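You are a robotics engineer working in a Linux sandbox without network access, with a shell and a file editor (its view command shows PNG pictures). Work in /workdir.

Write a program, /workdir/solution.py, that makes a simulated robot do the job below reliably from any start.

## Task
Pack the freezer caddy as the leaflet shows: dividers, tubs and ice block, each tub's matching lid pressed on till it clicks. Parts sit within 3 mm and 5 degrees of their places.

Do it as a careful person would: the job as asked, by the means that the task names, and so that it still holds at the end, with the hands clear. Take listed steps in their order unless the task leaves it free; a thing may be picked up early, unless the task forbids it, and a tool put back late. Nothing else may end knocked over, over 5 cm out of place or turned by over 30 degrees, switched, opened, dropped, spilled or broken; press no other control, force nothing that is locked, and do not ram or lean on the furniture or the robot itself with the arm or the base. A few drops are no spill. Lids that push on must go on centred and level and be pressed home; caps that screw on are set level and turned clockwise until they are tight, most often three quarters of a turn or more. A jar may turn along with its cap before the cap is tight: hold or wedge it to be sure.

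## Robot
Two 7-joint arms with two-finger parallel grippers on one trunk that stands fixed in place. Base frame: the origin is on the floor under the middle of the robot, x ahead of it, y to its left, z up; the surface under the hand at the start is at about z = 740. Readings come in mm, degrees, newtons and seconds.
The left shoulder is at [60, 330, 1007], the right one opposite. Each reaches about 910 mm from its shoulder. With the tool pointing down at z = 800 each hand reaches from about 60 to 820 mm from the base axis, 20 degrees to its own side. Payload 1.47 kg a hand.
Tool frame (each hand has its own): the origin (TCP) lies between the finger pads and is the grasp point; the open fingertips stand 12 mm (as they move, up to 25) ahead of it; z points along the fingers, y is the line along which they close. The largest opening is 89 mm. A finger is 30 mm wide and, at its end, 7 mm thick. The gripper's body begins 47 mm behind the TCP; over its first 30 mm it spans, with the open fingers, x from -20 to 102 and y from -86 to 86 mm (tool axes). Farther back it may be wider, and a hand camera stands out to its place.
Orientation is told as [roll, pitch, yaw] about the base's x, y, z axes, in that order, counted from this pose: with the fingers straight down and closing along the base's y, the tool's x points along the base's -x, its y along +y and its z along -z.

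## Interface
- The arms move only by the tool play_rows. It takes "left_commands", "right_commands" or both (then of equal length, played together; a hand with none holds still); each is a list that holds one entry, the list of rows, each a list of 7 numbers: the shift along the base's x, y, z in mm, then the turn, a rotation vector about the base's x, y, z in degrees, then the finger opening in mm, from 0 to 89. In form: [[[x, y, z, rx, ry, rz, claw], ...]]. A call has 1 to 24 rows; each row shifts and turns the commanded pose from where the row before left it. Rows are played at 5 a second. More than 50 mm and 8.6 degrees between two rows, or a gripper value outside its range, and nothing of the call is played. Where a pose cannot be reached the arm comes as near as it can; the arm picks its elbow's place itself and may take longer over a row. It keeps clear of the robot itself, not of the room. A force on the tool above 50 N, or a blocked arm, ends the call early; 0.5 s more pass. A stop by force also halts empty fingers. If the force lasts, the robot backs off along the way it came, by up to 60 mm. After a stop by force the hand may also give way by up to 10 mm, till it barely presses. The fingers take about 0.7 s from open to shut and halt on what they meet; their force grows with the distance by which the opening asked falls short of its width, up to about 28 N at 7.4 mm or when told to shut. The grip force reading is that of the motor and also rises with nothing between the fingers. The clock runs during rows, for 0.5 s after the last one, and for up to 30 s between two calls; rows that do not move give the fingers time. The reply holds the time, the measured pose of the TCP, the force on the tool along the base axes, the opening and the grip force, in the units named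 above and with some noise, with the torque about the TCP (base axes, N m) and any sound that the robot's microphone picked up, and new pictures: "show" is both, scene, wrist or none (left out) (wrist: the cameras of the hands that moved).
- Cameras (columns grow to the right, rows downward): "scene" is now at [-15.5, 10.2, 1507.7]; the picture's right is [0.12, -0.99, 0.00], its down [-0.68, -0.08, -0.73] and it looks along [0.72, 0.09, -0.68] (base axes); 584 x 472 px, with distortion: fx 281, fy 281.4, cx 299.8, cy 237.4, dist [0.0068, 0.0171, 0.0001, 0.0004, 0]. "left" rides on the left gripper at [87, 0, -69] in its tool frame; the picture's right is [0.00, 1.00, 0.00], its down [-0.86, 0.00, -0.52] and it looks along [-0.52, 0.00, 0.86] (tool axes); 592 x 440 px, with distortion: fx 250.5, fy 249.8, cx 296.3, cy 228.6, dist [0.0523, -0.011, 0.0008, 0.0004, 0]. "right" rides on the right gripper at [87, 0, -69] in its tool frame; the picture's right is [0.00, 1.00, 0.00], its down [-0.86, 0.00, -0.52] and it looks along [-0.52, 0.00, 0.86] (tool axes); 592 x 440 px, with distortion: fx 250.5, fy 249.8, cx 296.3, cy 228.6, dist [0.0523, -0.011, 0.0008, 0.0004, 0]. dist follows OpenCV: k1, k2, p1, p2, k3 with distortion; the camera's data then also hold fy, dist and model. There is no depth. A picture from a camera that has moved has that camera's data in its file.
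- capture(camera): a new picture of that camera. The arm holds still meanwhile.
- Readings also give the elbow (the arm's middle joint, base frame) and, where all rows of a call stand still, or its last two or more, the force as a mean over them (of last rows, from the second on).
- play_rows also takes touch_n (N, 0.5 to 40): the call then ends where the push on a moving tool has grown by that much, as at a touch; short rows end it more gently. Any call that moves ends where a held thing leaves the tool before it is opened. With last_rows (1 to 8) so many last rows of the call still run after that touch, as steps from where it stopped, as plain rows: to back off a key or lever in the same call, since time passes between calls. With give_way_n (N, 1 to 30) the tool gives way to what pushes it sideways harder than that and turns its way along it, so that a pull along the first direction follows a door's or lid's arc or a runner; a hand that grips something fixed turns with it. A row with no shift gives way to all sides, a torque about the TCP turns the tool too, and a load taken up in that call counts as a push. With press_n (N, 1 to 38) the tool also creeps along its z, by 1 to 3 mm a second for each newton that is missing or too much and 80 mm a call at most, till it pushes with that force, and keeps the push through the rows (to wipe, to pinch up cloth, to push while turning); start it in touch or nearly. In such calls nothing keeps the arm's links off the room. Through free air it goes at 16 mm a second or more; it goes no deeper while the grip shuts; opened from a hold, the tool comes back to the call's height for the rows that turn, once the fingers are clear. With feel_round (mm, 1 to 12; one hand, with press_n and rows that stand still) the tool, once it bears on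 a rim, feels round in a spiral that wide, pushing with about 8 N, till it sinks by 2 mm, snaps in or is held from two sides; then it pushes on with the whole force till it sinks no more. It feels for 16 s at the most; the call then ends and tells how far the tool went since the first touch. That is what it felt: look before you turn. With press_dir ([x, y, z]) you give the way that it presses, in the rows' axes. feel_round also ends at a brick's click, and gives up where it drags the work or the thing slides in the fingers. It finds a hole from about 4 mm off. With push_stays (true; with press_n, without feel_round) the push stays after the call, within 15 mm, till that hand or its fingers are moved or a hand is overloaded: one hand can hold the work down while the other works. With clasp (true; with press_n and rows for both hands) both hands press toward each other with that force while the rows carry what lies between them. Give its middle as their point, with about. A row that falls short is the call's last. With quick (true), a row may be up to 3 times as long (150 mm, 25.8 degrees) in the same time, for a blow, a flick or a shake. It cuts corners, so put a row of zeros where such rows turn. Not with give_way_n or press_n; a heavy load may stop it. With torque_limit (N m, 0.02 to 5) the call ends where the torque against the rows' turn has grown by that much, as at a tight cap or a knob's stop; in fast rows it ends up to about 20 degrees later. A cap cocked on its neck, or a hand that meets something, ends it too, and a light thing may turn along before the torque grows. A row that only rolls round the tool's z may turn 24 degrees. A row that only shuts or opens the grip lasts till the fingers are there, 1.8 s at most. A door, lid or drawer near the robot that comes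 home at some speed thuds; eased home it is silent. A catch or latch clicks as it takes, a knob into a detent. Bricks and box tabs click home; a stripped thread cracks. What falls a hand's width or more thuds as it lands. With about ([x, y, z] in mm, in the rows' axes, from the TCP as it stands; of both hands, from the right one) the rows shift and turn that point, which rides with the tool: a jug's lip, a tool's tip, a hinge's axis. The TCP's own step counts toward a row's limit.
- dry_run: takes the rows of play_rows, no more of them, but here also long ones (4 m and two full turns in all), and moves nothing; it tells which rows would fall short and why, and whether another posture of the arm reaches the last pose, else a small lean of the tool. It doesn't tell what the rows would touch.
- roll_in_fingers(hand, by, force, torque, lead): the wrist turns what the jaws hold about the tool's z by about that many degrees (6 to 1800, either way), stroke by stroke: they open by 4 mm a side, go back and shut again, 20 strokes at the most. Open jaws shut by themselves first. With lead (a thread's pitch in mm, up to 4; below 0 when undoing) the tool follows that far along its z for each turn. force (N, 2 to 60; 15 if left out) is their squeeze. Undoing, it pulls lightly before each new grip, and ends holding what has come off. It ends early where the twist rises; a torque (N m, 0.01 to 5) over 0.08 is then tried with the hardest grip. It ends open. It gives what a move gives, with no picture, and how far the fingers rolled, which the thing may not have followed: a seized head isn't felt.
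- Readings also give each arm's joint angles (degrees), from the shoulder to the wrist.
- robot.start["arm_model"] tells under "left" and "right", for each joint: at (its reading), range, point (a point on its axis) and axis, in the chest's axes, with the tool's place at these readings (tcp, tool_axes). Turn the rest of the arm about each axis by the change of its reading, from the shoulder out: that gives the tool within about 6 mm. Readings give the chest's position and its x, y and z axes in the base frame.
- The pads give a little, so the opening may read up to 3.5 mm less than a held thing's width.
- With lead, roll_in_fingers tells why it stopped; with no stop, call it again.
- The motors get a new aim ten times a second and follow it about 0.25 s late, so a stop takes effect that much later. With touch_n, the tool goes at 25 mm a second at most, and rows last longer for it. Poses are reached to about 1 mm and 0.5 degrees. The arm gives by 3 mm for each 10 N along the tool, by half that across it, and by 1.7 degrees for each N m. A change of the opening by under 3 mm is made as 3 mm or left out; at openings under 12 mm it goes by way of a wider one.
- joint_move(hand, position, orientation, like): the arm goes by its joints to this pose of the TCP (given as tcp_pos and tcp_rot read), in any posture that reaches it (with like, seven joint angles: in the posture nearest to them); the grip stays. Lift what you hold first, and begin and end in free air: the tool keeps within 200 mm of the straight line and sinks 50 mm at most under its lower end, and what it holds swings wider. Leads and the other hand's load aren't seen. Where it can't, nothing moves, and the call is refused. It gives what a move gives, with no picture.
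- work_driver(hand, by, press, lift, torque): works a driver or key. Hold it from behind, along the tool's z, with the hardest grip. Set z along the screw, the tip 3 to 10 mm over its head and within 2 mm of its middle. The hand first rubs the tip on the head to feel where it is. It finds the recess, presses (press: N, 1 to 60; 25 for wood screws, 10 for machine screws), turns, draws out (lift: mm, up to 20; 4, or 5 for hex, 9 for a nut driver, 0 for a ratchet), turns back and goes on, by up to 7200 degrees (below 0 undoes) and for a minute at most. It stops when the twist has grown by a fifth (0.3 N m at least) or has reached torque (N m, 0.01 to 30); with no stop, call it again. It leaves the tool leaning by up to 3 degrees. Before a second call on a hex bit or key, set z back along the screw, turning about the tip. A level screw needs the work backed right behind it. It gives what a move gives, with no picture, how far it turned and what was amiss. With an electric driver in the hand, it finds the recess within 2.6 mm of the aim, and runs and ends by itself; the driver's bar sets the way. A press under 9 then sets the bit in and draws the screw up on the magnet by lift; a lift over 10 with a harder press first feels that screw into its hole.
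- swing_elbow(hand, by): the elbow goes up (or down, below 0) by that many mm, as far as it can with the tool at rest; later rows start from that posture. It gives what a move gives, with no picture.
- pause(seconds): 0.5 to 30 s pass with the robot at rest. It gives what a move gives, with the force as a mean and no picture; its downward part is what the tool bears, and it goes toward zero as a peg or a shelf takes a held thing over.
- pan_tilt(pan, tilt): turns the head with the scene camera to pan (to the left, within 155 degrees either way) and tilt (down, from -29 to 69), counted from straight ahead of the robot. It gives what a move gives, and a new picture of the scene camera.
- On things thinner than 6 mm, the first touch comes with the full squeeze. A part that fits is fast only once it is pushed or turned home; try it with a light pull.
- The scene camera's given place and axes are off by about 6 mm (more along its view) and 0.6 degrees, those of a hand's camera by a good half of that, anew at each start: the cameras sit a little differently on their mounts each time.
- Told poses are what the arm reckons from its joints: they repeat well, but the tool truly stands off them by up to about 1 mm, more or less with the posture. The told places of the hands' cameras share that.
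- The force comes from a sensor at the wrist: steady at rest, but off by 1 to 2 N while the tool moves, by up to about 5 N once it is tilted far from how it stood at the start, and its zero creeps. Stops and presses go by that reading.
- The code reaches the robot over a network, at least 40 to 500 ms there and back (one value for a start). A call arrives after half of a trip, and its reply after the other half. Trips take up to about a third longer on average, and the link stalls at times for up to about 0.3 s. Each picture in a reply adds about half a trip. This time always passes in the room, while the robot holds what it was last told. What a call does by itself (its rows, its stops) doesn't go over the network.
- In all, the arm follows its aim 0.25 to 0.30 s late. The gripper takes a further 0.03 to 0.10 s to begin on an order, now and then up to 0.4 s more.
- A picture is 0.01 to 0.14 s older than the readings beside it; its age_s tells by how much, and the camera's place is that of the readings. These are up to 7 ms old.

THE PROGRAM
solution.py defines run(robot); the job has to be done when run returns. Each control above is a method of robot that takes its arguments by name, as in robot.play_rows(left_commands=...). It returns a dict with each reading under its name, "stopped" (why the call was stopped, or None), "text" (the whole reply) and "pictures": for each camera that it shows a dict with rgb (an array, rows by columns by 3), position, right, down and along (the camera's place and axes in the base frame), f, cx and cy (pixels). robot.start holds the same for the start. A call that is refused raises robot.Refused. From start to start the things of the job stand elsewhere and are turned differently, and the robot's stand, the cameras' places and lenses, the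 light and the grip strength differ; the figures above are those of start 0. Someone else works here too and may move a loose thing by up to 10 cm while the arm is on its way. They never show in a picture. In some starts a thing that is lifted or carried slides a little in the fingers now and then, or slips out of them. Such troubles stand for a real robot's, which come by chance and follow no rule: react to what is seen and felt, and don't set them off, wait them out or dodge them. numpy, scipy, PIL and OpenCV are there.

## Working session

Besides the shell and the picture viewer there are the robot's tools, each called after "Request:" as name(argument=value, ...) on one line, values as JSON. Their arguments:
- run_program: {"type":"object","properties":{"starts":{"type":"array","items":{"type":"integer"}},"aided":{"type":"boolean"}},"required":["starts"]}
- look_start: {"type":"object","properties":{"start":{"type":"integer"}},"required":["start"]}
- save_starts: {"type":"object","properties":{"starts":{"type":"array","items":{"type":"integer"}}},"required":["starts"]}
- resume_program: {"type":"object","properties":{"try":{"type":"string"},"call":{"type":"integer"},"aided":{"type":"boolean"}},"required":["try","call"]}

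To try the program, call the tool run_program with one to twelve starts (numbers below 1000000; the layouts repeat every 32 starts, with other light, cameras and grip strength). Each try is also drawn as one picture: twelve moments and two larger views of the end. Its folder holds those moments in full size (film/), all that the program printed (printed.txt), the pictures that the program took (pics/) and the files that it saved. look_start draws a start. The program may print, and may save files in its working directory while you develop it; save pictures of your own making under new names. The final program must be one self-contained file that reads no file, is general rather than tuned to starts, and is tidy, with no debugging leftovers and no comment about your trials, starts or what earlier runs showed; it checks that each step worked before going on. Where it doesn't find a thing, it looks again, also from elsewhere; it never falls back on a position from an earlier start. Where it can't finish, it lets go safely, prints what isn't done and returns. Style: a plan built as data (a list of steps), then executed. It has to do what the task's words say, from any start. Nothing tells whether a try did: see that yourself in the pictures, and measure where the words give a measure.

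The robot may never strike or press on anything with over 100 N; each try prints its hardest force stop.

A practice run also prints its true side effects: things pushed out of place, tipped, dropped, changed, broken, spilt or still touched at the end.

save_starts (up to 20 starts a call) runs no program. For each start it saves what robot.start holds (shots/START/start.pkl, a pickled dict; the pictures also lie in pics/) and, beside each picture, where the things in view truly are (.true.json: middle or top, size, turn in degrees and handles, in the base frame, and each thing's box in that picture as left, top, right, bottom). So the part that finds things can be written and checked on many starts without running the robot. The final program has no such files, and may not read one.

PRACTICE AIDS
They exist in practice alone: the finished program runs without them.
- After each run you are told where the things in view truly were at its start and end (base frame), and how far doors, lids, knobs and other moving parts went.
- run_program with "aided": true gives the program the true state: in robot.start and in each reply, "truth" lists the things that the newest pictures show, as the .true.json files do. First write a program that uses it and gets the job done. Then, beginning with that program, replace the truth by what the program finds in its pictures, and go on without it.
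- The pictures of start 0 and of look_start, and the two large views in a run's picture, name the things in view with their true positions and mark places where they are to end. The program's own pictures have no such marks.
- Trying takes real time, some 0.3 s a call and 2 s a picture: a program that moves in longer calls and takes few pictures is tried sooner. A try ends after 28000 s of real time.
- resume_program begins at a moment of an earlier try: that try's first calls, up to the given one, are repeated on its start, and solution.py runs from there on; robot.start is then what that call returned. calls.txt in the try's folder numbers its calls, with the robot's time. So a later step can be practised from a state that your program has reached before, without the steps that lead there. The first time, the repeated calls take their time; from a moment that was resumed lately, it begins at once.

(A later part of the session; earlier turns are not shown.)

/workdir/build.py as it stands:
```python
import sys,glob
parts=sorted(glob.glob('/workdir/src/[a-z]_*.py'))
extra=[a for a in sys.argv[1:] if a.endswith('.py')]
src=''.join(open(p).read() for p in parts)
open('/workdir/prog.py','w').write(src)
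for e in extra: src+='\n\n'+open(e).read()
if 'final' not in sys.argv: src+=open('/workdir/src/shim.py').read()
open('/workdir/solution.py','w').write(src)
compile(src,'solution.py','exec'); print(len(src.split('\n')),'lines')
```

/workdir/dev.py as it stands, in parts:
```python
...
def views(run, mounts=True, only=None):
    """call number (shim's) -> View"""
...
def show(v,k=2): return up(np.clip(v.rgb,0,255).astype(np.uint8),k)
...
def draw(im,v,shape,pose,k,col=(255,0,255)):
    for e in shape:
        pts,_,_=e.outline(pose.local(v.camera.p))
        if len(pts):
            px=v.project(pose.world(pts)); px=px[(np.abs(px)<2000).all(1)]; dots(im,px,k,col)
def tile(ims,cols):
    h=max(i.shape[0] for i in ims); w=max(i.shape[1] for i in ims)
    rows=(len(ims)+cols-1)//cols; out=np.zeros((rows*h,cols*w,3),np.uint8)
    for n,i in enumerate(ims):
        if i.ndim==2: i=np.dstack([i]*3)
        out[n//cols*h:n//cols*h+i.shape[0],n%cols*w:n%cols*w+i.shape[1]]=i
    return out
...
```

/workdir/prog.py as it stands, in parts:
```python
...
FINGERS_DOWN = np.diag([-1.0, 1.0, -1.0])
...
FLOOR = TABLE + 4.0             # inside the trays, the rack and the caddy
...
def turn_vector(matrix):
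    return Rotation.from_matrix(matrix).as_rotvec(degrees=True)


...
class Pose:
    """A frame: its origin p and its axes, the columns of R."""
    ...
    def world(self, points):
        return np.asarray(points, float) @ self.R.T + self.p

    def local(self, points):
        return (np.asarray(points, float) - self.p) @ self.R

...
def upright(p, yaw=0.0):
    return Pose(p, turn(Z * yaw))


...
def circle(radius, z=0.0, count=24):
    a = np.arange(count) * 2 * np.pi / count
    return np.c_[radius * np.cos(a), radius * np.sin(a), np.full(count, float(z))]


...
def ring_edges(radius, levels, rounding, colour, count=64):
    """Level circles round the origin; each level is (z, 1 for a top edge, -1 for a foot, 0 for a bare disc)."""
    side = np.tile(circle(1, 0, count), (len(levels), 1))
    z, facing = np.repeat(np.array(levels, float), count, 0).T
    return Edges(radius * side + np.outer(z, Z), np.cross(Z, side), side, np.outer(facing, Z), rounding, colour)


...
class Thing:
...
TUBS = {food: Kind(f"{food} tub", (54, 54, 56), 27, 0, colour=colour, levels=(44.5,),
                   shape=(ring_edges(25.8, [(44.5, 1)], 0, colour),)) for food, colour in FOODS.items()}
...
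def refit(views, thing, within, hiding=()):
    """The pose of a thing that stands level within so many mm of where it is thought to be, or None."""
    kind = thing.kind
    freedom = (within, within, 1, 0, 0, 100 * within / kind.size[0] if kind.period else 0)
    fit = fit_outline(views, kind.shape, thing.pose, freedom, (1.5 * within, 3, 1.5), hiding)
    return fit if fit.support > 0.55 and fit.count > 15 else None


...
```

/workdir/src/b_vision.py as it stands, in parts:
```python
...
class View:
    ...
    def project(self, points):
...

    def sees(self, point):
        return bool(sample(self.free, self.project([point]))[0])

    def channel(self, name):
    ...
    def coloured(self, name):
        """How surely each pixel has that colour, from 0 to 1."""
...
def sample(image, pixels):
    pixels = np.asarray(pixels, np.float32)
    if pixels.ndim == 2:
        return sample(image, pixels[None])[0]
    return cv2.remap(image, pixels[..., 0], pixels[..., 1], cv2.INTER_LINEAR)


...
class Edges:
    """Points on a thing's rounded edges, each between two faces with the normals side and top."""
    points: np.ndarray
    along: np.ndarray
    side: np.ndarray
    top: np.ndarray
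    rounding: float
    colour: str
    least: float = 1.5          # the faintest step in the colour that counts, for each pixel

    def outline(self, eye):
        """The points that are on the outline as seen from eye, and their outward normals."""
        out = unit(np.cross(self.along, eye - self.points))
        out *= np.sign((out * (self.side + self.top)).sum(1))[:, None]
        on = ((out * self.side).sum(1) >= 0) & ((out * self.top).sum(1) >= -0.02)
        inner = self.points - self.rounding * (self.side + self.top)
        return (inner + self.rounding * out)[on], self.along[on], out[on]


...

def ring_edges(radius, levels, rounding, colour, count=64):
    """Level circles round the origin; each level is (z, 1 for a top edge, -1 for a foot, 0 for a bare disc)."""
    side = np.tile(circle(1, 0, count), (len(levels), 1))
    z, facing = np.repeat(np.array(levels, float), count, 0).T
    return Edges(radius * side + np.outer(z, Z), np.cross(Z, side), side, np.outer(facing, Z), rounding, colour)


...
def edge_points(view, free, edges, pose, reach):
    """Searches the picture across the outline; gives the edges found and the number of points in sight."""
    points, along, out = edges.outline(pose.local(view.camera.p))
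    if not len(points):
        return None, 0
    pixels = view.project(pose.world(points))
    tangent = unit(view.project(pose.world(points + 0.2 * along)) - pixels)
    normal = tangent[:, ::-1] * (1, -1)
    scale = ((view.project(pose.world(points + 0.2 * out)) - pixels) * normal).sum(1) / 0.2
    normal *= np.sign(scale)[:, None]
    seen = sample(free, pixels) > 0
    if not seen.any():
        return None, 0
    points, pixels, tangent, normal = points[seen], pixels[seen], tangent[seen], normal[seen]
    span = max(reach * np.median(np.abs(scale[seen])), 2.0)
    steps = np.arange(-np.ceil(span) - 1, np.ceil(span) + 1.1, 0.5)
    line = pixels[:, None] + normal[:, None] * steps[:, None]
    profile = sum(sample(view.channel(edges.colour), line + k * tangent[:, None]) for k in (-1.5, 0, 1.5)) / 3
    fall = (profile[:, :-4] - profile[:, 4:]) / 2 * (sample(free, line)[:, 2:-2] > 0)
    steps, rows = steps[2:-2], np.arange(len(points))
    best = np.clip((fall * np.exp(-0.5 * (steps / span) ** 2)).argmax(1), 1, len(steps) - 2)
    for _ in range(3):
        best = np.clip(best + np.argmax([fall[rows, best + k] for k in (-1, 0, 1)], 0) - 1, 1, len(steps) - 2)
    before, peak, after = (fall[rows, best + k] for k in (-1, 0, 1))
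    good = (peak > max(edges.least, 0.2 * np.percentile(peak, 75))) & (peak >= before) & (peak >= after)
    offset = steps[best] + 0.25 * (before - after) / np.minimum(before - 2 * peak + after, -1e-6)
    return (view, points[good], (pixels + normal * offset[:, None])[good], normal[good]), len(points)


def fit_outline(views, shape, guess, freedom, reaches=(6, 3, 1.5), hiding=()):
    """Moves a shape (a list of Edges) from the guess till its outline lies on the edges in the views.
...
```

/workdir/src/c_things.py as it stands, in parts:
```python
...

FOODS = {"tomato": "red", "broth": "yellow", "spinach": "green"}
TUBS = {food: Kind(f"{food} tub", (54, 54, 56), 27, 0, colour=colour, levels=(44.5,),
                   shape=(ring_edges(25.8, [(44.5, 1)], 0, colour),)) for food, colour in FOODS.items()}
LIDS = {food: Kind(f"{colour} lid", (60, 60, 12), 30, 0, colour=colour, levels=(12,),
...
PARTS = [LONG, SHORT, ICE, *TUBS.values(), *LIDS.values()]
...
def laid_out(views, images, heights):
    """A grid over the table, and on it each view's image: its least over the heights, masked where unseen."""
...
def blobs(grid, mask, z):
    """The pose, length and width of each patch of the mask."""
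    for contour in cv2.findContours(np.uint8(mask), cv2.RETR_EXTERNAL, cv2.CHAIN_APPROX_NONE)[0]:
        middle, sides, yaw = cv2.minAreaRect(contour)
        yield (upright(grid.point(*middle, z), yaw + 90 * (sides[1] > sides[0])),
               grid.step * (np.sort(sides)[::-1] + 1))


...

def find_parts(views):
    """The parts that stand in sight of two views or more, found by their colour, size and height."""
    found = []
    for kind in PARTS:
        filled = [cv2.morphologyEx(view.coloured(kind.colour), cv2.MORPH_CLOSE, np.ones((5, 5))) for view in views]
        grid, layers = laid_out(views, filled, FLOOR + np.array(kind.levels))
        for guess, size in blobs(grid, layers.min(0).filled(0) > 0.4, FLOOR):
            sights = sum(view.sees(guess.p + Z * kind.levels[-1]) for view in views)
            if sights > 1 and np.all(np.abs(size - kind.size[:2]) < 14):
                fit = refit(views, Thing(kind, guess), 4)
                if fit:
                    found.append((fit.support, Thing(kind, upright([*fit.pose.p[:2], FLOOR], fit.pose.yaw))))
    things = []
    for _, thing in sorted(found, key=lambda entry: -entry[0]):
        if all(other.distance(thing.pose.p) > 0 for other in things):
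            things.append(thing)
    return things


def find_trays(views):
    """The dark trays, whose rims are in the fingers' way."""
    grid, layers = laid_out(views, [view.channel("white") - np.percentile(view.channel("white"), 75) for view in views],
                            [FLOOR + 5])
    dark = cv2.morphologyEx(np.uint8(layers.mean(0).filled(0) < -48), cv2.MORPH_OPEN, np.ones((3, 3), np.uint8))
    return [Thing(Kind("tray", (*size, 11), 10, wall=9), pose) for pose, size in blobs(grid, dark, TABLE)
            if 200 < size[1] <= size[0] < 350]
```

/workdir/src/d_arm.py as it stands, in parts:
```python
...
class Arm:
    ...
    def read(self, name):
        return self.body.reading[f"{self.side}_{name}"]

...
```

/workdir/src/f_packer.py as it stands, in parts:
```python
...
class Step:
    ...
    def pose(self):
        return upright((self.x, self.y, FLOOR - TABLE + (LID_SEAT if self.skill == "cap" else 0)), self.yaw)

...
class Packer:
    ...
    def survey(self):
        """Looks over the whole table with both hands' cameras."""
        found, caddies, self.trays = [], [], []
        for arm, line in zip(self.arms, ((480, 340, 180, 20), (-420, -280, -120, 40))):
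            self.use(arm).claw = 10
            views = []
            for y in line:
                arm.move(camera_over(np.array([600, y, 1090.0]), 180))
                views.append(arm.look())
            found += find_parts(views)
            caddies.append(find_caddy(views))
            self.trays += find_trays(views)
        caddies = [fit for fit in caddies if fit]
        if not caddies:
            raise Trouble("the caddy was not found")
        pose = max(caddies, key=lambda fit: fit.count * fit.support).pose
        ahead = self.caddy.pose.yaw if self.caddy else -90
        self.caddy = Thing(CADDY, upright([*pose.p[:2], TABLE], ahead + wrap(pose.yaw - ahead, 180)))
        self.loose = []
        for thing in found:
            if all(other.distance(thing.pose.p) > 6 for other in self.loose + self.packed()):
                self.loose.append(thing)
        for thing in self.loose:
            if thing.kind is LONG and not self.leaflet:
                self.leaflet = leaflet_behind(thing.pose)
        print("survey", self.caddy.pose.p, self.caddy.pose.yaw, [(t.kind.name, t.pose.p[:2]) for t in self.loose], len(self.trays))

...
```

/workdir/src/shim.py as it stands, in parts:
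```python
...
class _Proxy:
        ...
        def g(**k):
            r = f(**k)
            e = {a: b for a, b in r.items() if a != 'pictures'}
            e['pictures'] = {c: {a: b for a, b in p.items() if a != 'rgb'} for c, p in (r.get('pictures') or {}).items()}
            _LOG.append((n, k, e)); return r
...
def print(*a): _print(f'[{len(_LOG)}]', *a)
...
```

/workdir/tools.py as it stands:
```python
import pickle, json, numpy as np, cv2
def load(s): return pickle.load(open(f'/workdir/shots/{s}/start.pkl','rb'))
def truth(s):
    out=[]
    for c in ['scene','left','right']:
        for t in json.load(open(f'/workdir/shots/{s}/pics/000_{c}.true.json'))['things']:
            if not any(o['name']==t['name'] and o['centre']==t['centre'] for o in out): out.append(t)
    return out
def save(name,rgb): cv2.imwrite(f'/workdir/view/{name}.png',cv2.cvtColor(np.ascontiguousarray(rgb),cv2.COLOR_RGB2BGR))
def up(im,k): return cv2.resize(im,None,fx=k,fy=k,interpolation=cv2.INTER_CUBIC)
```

```bash
cd /workdir; grep -v -E "^(left_|right_|$)" runs/009_start0/printed.txt | cut -c1-260 | head -70
```

```text
[56] survey [585.2   63.59 740.  ] -88.98282667800027 [('tomato tub', array([588.45, 453.88])), ('tomato tub', array([671.1 , 363.83])), ('broth tub', array([701.81, 467.67])), ('spinach tub', array([670.57, 272.56])), ('broth tub', array([577.98, 364.33])), (
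[56] STEP the long divider at 0, 0 mm from the caddy's middle
[59] take long divider left cost 1.5 at [785.03  55.76 743.63] 95.95603394301708 moved [-0.15  0.25 -0.37] 0.9912280701754386 113 tilt [ 0. 30.  0.] lean [-2.  0.  0.]
[63] gripped 3.9 25.6 [ 0.  -0.6  0.2] [-0.56  0.53  0.15]
[66] lifted 3.9 [ 0.2 -0.7 -0.2] [0.14, 0.04, -0.01]
[68] caddy (array([583.15,  61.78, 738.07]), -88.98136506975148, array([-2.05, -1.8 , -1.93]), 0.8355263157894737, 254, array([0.27, 0.08, 0.25, 0.  , 0.  , 0.05]))
[71] lowered True [ 0.64  0.03 -0.18] [ 0.1 -0.5  0.8] [0.08, 0.02, -0.01] time: 136.2
[76] left (array([-0.54, -0.3 , -1.32]), 0.9296116504854369, array([-2.08,  0.28,  7.09])) 0.9963503649635036 273
[76] STEP the short divider at -70, 0 mm from the caddy's middle
[78] take short divider left cost 0.4 at [704.79 126.11 743.88] 95.88082399659014 moved [-0.48 -0.13 -0.12] 0.9701492537313433 130 tilt [ 0. 10.  0.] lean [0. 0. 0.]
[82] gripped 3.9 25.6 [ 0.  -0.5  2. ] [0.34 0.19 0.87]
[85] lifted 3.9 [ 0.4 -0.4 -0.2] [0.06, 0.05, -0.01]
[87] caddy (array([582.67,  60.36, 738.99]), -88.84447192543024, array([-0.48, -1.42, -1.01]), 0.9162303664921466, 350, array([0.12, 0.06, 0.13, 0.  , 0.  , 0.04]))
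[90] lowered True [0.14 0.14 0.47] [ 0.  -0.4  0.7] [0.08, 0.04, 0.01] time: 162.7
[95] left (array([-1.  , -1.15, -0.81]), 0.905, array([-70.29,   0.11,   5.01])) 1.0 134
[95] STEP the short divider at 0, 0 mm from the caddy's middle
[97] take short divider left cost 0.5 at [720.51 -29.06 743.74] 96.03356260604893 moved [-0.59  0.35 -0.26] 1.0 115 tilt [ 0. 20.  0.] lean [0. 0. 0.]
[101] gripped 3.9 25.8 [0.5 0.1 3. ] [ 0.26 -0.09  1.46]
[104] lifted 3.9 [ 0.6 -0.6  0. ] [0.1, 0.08, -0.03]
[106] caddy (array([581.53,  59.43, 738.69]), -88.75172207392592, array([-1.14, -0.94, -1.31]), 0.9176136363636364, 323, array([0.1 , 0.08, 0.14, 0.  , 0.  , 0.05]))
[109] lowered True [0.64 0.02 3.86] [0.3 0.1 1. ] [0.0, 0.02, 0.01] time: 190.8
[114] left (array([-1.54, -0.92, -1.54]), 0.9552238805970149, array([-0.01,  1.23,  6.77])) 0.9932432432432432 147
[114] STEP the short divider at 70, 0 mm from the caddy's middle
[116] take short divider left cost 1.3 at [755.22 -25.41 743.83] 95.88087803256816 moved [-1.8   0.3  -0.17] 1.0 115 tilt [ 0. 30.  0.] lean [-2.  0.  0.]
[120] gripped 3.9 25.9 [ 0.4 -0.6  0.5] [0.13 0.52 0.95]
[123] lifted 3.9 [ 0.2 -0.5 -0.2] [0.08, 0.03, -0.01]
[125] caddy (array([579.78,  58.74, 738.14]), -88.57698777547844, array([-1.75, -0.68, -1.86]), 0.9093655589123867, 301, array([0.13, 0.08, 0.17, 0.  , 0.  , 0.05]))
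[128] lowered True [-0.03  0.21  0.72] [0.7 0.2 0.5] [-0.01, 0.1, 0.0] time: 219.4
[133] left (array([-0.3 , -0.35, -2.15]), 0.9754299754299754, array([70.22,  0.07,  7.58])) 0.9925373134328358 133
[133] STEP the tomato tub at -105, 35 mm from the caddy's middle
[135] take tomato tub left cost 0.3 at [670.56 364.24 743.24] 153.43495178222656 moved [-0.54  0.41 -0.76] 0.7857142857142857 44 tilt [0. 0. 0.] lean [0. 0. 0.]
[139] gripped 53.6 27.6 [-0.1 -0.3  0.2] [-0.06  0.16 -0.12]
[142] lifted 53.6 [ 0.5 -0.5 -0.9] [0.07, 0.06, 0.0]
[144] caddy (array([579.8 ,  58.19, 739.16]), -88.60556646815252, array([ 0.01, -0.55, -0.84]), 0.967741935483871, 150, array([0.2 , 0.13, 0.24, 0.  , 0.  , 0.09]))
[147] lowered True [ 0.37 -0.01  0.18] [ 0.5 -0.6  0.4] [0.02, 0.03, 0.01] time: 248.0
[152] left (array([ 0.22,  0.08, -0.35]), 0.9459459459459459, array([-104.37,   34.5 ,    2.32])) 1.0 41
[152] STEP the tomato tub at -35, 35 mm from the caddy's middle
[154] take tomato tub left cost 0.3 at [588.21 454.56 743.13] 135.0 moved [-0.24  0.68 -0.87] 0.7894736842105263 45 tilt [0. 0. 0.] lean [0. 0. 0.]
[158] gripped 53.3 27.7 [ 0.5 -0.4  0.4] [0.59 0.24 0.28]
[161] lifted 53.3 [ 0.5 -0.5 -1.2] [0.07, 0.06, 0.0]
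[163] caddy (array([579.7 ,  59.02, 738.8 ]), -88.67647728450197, array([-0.1 ,  0.83, -1.2 ]), 0.99375, 159, array([0.48, 0.08, 0.21, 0.  , 0.  , 0.07]))
[166] lowered True [ 0.72 -0.32  0.28] [ 0.6 -0.1  0.5] [0.02, 0.06, 0.0] time: 277.0
[171] left (array([-0.01, -0.77, -0.99]), 0.9219219219219219, array([-34.78,  35.  ,   3.57])) 1.0 41
[171] STEP the tomato tub at 35, 35 mm from the caddy's middle
Traceback (most recent call last):
  File "solution.py", line 1033, in run
    try: _run(_Proxy(robot))
         ~~~~^^^^^^^^^^^^^^^
  File "solution.py", line 1006, in run
    packer.do(step)
    ~~~~~~~~~^^^^^^
  File "solution.py", line 974, in do
    self.take(thing, grip)
    ~~~~~~~~~^^^^^^^^^^^^^
  File "solution.py", line 883, in take
    raise Trouble(f"the {kind.name} is not where it was")
<run_path>.Trouble: the tomato tub is not where it was
..........
```

View /workdir/runs/009_start0/film.png

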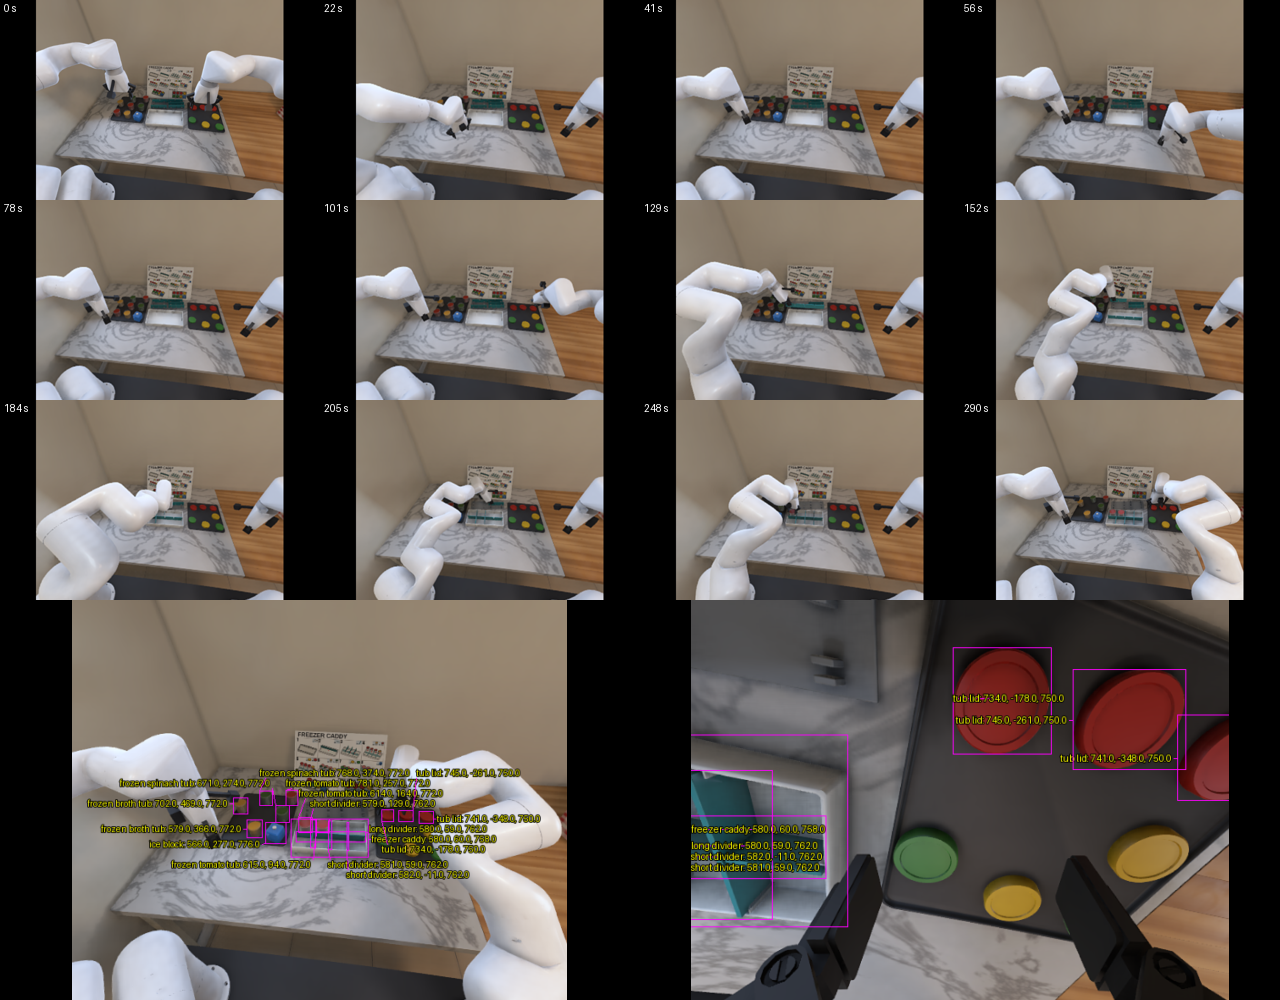

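```bash
cd /workdir && sed -n '1,6p;56,80p' runs/009_start0/calls.txt | cut -c1-200; python3 - <<'EOF'
from dev import *
V=views('009_start0'); print(list(V))
ks=[k for k in V if 58<k<=76 or 86<k<=95]
ims=[]
for k in ks[:12]:
    im=show(V[k],1); cv2.putText(im,str(k),(5,20),0,.7,(255,255,0),2); ims.append(im)
save('a',tile(ims,3))
EOF
```

```text
1 4.8 s play_rows
2 7.3 s play_rows
3 7.4 s capture
4 11.1 s play_rows
5 11.3 s capture
6 15.0 s play_rows
56 105.2 s capture
57 113.0 s play_rows
58 117.3 s play_rows
59 117.4 s capture
60 118.9 s play_rows
61 121.4 s play_rows
62 121.5 s capture
63 123.0 s play_rows
64 123.1 s capture
65 124.6 s play_rows
66 126.3 s play_rows
67 128.6 s play_rows
68 128.7 s capture
69 130.6 s play_rows
70 130.7 s capture
71 136.2 s play_rows
72 136.3 s capture
73 137.6 s play_rows
74 139.1 s play_rows
75 140.9 s play_rows
76 141.0 s capture
77 143.3 s play_rows
78 143.5 s capture
79 144.8 s play_rows
80 147.1 s play_rows
[3, 5, 7, 9, 11, 13, 15, 17, 19, 22, 24, 26, 28, 30, 32, 34, 36, 38, 41, 43, 45, 47, 50, 52, 54, 56, 59, 62, 64, 68, 70, 72, 76, 78, 81, 83, 87, 89, 91, 95, 97, 100, 102, 106, 108, 110, 114, 116, 119, 121, 125, 127, 129, 133, 135, 138, 140, 144, 146, 148, 152, 154, 157, 159, 163, 165, 167, 171, 174]
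```

View /workdir/view/a.png

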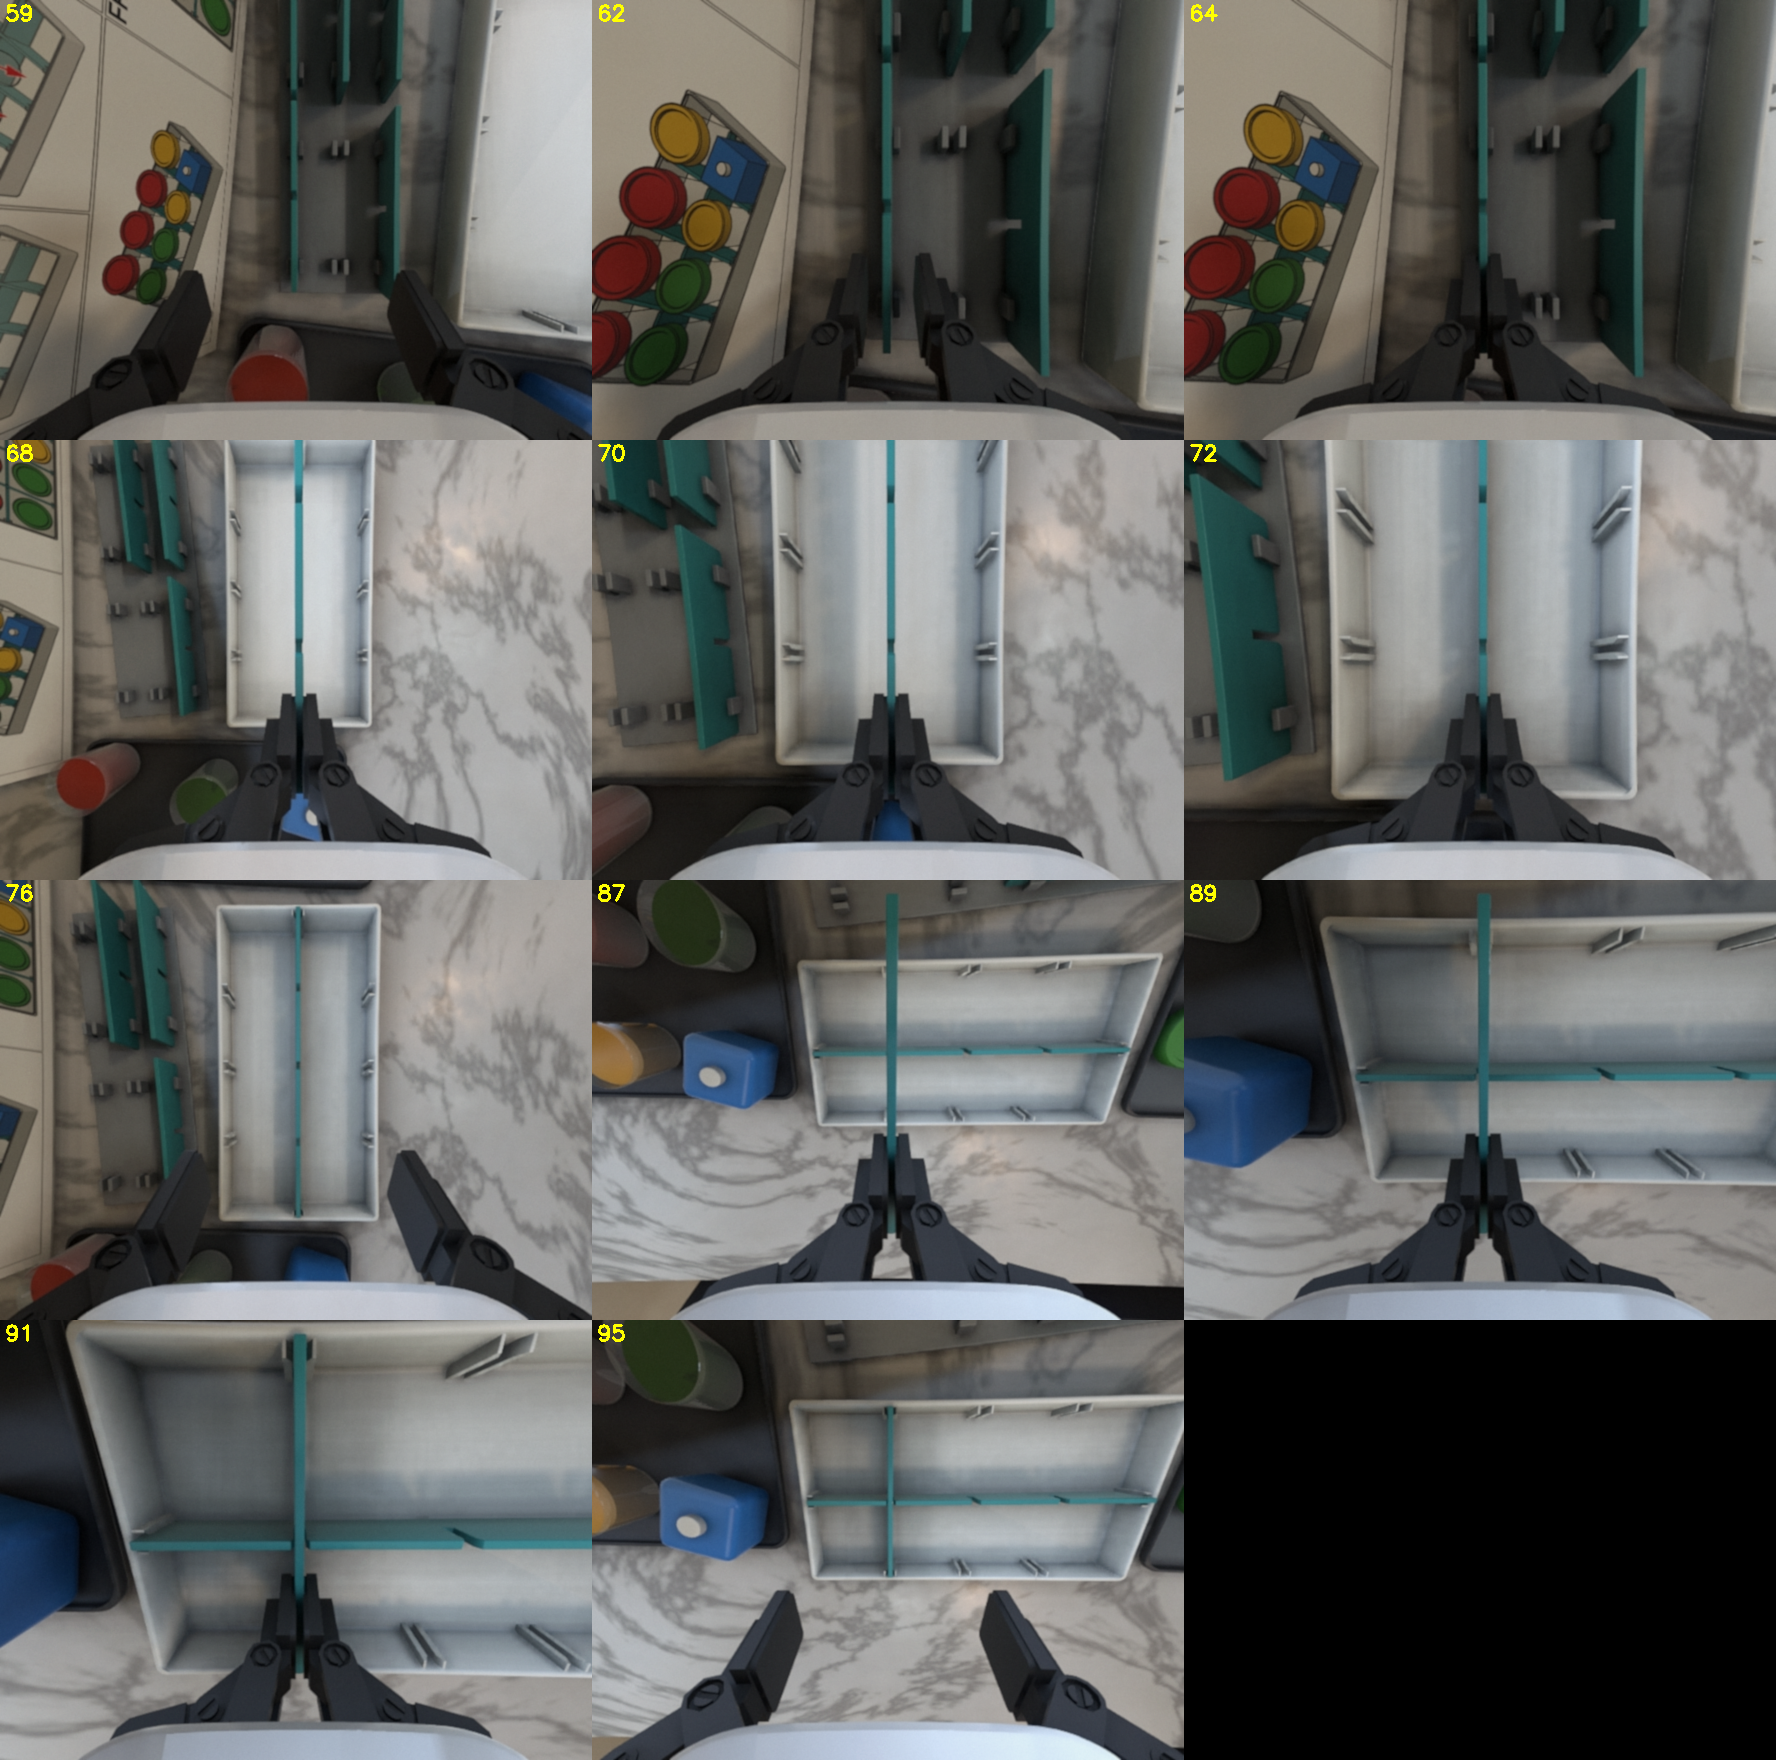

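```bash
cd /workdir && python3 - <<'EOF'
from dev import *
V=views('009_start0',only=(135,138,140,144,146,148,152,174))
ims=[]
for k in V:
    im=show(V[k],1); cv2.putText(im,str(k),(5,20),0,.7,(255,255,0),2); ims.append(im)
save('a',tile(ims[:6],3))
v=V[135]; t=Thing(TUBS['tomato'],upright((671,364,744))); f=refit([v],t,6)
im=up(np.clip(v.rgb*1.5,0,255).astype(np.uint8),4); draw(im,v,t.kind.shape,f.pose,4); draw(im,v,[ring_edges(27,[(56,0)],0,'white')],f.pose,4,(0,255,255))
a=im[200:900,840:1540]
v=V[144]; g=Pose(v.tool.p-(0,0,61.2)); 
im=up(np.clip(v.rgb*1.2,0,255).astype(np.uint8),4); draw(im,v,t.kind.shape,g,4); draw(im,v,[ring_edges(27,[(56,0)],0,'white'),ring_edges(23,[(0,0)],0,'white')],g,4,(0,255,255))
save('b',tile([a,im[800:1600,750:1650]],2))
EOF
```

```text
(no output)
```

View /workdir/view/a.png

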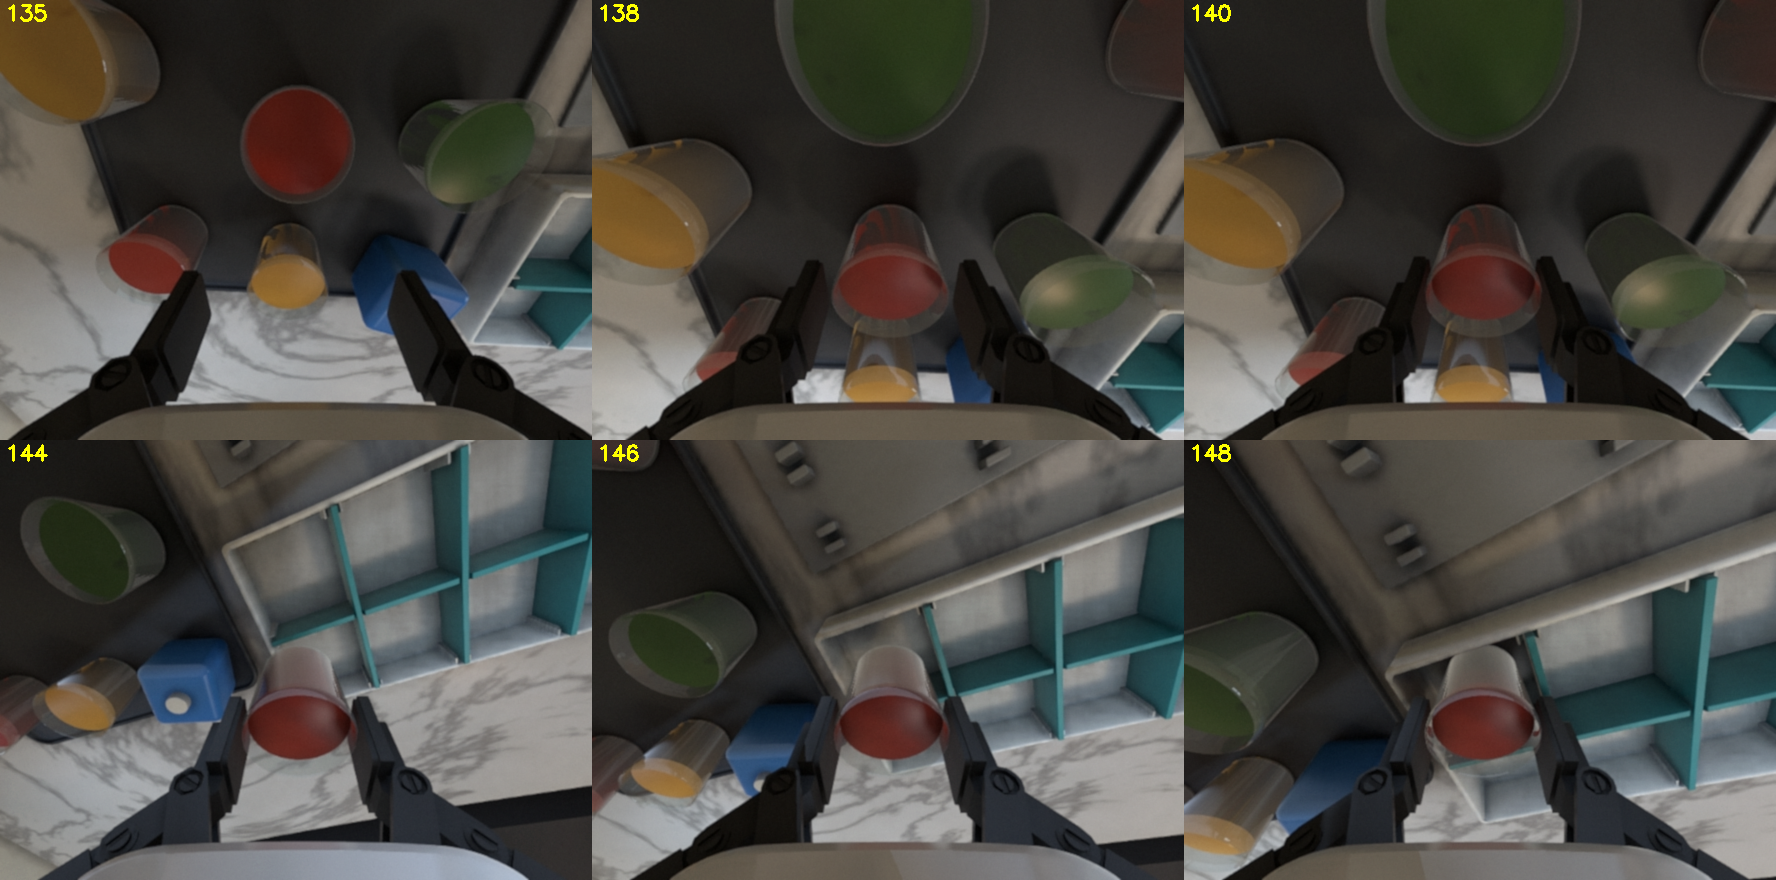

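View /workdir/view/b.png

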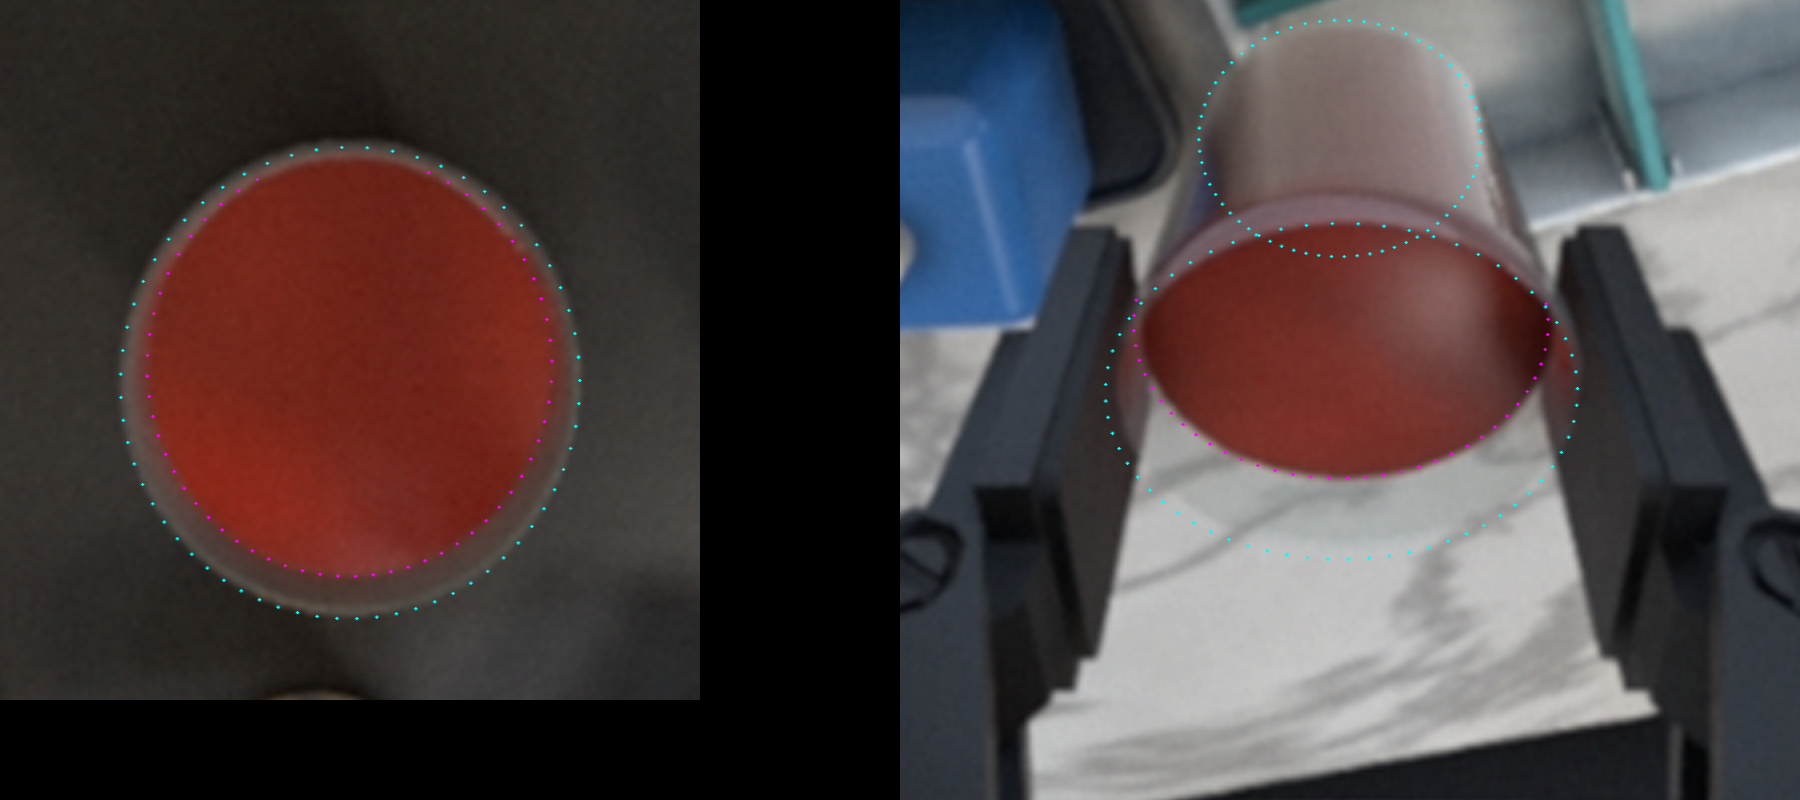

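```bash
cd /workdir && python3 - <<'EOF'
s=open('src/b_vision.py').read()
s=s.replace('''    least: float = 1.5          # the faintest step in the colour that counts, for each pixel
''','''    window: tuple = ()          # the radius and height of a level disc that the points must be seen against
''')
s=s.replace('''        inner = self.points - self.rounding * (self.side + self.top)
''','''        if self.window:
            rays = self.points - eye
            on &= np.hypot(*(eye + rays * (self.window[1] - eye[2]) / rays[:, 2:]).T[:2]) < self.window[0]
        inner = self.points - self.rounding * (self.side + self.top)
''')
s=s.replace("def ring_edges(radius, levels, rounding, colour, count=64):","def ring_edges(radius, levels, rounding, colour, window=(), count=64):")
s=s.replace("np.outer(facing, Z), rounding, colour)","np.outer(facing, Z), rounding, colour, window)")
s=s.replace("max(edges.least, 0.2","max(1.5, 0.2")
s=s.replace('''    def sees(self, point):
        return bool(sample(self.free, self.project([point]))[0])
''','''    def sees(self, points):
        return bool(sample(self.free, self.project(points)).all())
''')
open('src/b_vision.py','w').write(s)
s=open('src/c_things.py').read()
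s=s.replace('''FOODS = {''','''def food_edges(colour):
    """The food in a tub shows its colour where it is seen through the tub's mouth."""
    (r0, z0), (r1, z1) = (25.8, 44.5), (26.4, 56.0)
    return ring_edges(r0, [(z0, 0)], 0, colour, (r1, z1)), ring_edges(r1, [(z1, 0)], 0, colour, (r0, z0))


FOODS = {''')
s=s.replace('''levels=(44.5,),
                   shape=(ring_edges(25.8, [(44.5, 1)], 0, colour),)) for food''','''levels=(44.5,), shape=food_edges(colour))
        for food''')
a=s.index("def find_parts"); b=s.index("def find_trays")
s=s[:a]+'''def find_parts(views):
    """The parts that two views or more agree on, by their colour, size and height; each with how well it fits."""
    found = []
    for kind in PARTS:
        filled = [cv2.morphologyEx(view.coloured(kind.colour), cv2.MORPH_CLOSE, np.ones((5, 5))) for view in views]
        grid, layers = laid_out(views, filled, FLOOR + np.array(kind.levels))
        for guess, size in blobs(grid, layers.min(0).filled(0) > 0.4, FLOOR):
            middle = guess.world(circle(20, kind.levels[-1], 8))
            if np.all(np.abs(size - kind.size[:2]) < 14) and sum(view.sees(middle) for view in views) > 1:
                fit = refit(views, Thing(kind, guess), 4)
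                if fit:
                    found.append((fit.support, Thing(kind, upright([*fit.pose.p[:2], FLOOR], fit.pose.yaw))))
    return found


'''+s[b:]
open('src/c_things.py','w').write(s)
s=open('src/f_packer.py').read()
s=s.replace("        for thing in found:\n","        for _, thing in sorted(found, key=lambda entry: -entry[0]):\n")
open('src/f_packer.py','w').write(s)
EOF
python3 build.py; cat > m5.py <<'EOF'
from dev import *
import sys
for run,sl in (('009_start0',(-99,)),('008_start0',0)):
    V=[v for v in views(run).values() if abs(v.told.p[2]-1090)<8]
    for side in ('left','right'):
        vs=[v for v in V if v.side==side]
        print(run,side,len(vs),sorted((t.kind.name,*t.pose.p[:2].round().tolist(),round(q,2)) for q,t in find_parts(vs)))
V=views('009_start0',only=(135,138,140,144,146,148,154,157,159,163,165,167,152,171))
for k,v in V.items():
    if k in (135,138): g=upright((672,365,744))
    elif k in (154,157): g=upright((589,456,744))
    elif k in (152,): g=upright((614,164,744))
    elif k in (171,): g=upright((615,94,744))
    else: g=Pose(v.tool.p-(0,0,61.2),v.tool.R@FINGERS_DOWN)
    f=fit_outline([v],TUBS['tomato'].shape,g,(4,4,4,0,0,0))
    f2=fit_outline([v],TUBS['tomato'].shape,g,(4,4,4,0,5,0))
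    print(k,g.local(f.pose.p),round(f.support,2),f.count,f.doubt[:3],'|',g.local(f2.pose.p),turn_vector(g.R.T@f2.pose.R)[1].round(1),f2.doubt)
EOF
python3 m5.py
```

```text
1042 lines
009_start0 left 4 [('broth tub', 578.0, 365.0, 0.91), ('broth tub', 702.0, 468.0, 0.99), ('green lid', 593.0, -160.0, 0.93), ('ice block', 565.0, 275.0, 0.73), ('long divider', 785.0, 56.0, 0.86), ('red lid', 733.0, -180.0, 0.94), ('short divider', 705.0, 126.0, 0.9), ('short divider', 721.0, -29.0, 0.89), ('short divider', 757.0, -26.0, 0.84), ('spinach tub', 671.0, 273.0, 0.99), ('spinach tub', 767.0, 373.0, 0.99), ('tomato tub', 588.0, 454.0, 0.99), ('tomato tub', 671.0, 364.0, 1.0), ('tomato tub', 780.0, 255.0, 0.98)]
009_start0 right 4 [('green lid', 550.0, -357.0, 1.0), ('green lid', 595.0, -157.0, 0.99), ('long divider', 787.0, 58.0, 0.87), ('red lid', 735.0, -177.0, 0.98), ('red lid', 743.0, -348.0, 0.98), ('red lid', 746.0, -261.0, 0.98), ('short divider', 707.0, 128.0, 0.88), ('short divider', 723.0, -27.0, 0.88), ('short divider', 759.0, -24.0, 0.88), ('yellow lid', 560.0, -256.0, 1.0), ('yellow lid', 651.0, -350.0, 1.0)]
008_start0 left 5 [('broth tub', 578.0, 365.0, 0.93), ('broth tub', 702.0, 468.0, 0.98), ('green lid', 593.0, -160.0, 0.95), ('ice block', 565.0, 275.0, 0.84), ('long divider', 785.0, 56.0, 0.87), ('red lid', 733.0, -179.0, 0.94), ('short divider', 705.0, 126.0, 0.9), ('short divider', 721.0, -29.0, 0.89), ('short divider', 757.0, -26.0, 0.89), ('spinach tub', 671.0, 273.0, 0.97), ('spinach tub', 767.0, 373.0, 0.99), ('tomato tub', 589.0, 454.0, 0.95), ('tomato tub', 671.0, 364.0, 0.97), ('tomato tub', 780.0, 256.0, 0.98)]
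008_start0 right 4 [('green lid', 550.0, -356.0, 1.0), ('green lid', 596.0, -156.0, 0.98), ('long divider', 787.0, 57.0, 0.81), ('red lid', 736.0, -177.0, 0.9), ('red lid', 743.0, -348.0, 0.92), ('red lid', 746.0, -261.0, 0.91), ('short divider', 708.0, 128.0, 0.88), ('short divider', 724.0, -27.0, 0.81), ('short divider', 760.0, -24.0, 0.81), ('yellow lid', 560.0, -255.0, 0.99), ('yellow lid', 651.0, -349.0, 0.99)]
135 [-1.46 -0.77 -0.86] 0.84 54 [0.12 0.12 0.37] | [-1.06 -0.76 -0.66] -0.5 [1.39 0.12 0.7  0.   1.77 0.  ]
138 [-0.4  -0.7   1.11] 0.91 51 [0.35 0.14 0.37] | [-2.37 -0.81 -0.15] 0.9 [0.95 0.13 0.61 0.   0.44 0.  ]
140 [-1.18  0.58  1.3 ] 1.0 40 [0.4  0.19 0.42] | [ 1.07  0.59 -0.2 ] -0.9 [1.55 0.17 1.04 0.   0.65 0.  ]
144 [-0.82  0.7   0.45] 1.0 42 [0.4  0.18 0.42] | [ 0.72  0.69 -0.57] -0.6 [1.56 0.18 1.06 0.   0.64 0.  ]
146 [-1.14  0.98  0.63] 1.0 41 [0.4  0.19 0.42] | [ 0.74  0.92 -0.62] -0.8 [1.54 0.17 1.04 0.   0.64 0.  ]
148 [-1.23  0.59  0.6 ] 1.0 42 [0.4  0.19 0.43] | [ 0.41  0.59 -0.45] -0.7 [1.59 0.18 1.08 0.   0.66 0.  ]
152 [-1.04 -0.86 -0.77] 1.0 60 [0.31 0.19 0.8 ] | [-2.54 -0.69 -2.03] 1.2 [1.12 0.21 1.12 0.   0.92 0.  ]
154 [-0.81 -1.45 -1.  ] 0.81 52 [0.11 0.12 0.38] | [-0.21 -1.42 -0.7 ] -0.8 [1.4  0.13 0.72 0.   1.8  0.  ]
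157 [-0.04 -1.48  0.58] 0.93 52 [0.34 0.16 0.36] | [-0.35 -1.54  0.38] 0.2 [0.94 0.22 0.64 0.   0.44 0.  ]
159 [0.27 0.82 0.08] 1.0 42 [0.4  0.18 0.42] | [ 0.74  0.82 -0.22] -0.2 [1.6  0.18 1.1  0.   0.64 0.  ]
163 [-0.6   0.95 -0.51] 1.0 41 [0.4  0.18 0.42] | [ 0.38  0.92 -1.17] -0.4 [1.55 0.18 1.06 0.   0.63 0.  ]
165 [-1.07  0.95  0.22] 1.0 41 [0.4  0.19 0.42] | [-0.2   0.95 -0.36] -0.3 [1.62 0.18 1.12 0.   0.66 0.  ]
167 [-1.48  0.89  0.95] 1.0 40 [0.42 0.2  0.45] | [ 1.34  0.87 -0.91] -1.2 [1.58 0.18 1.06 0.   0.65 0.  ]
171 [-0.63 -0.6  -0.37] 1.0 62 [0.27 0.24 0.78] | [-1.37 -0.45 -0.93] 0.7 [1.02 0.32 1.07 0.   0.94 0.  ]
```

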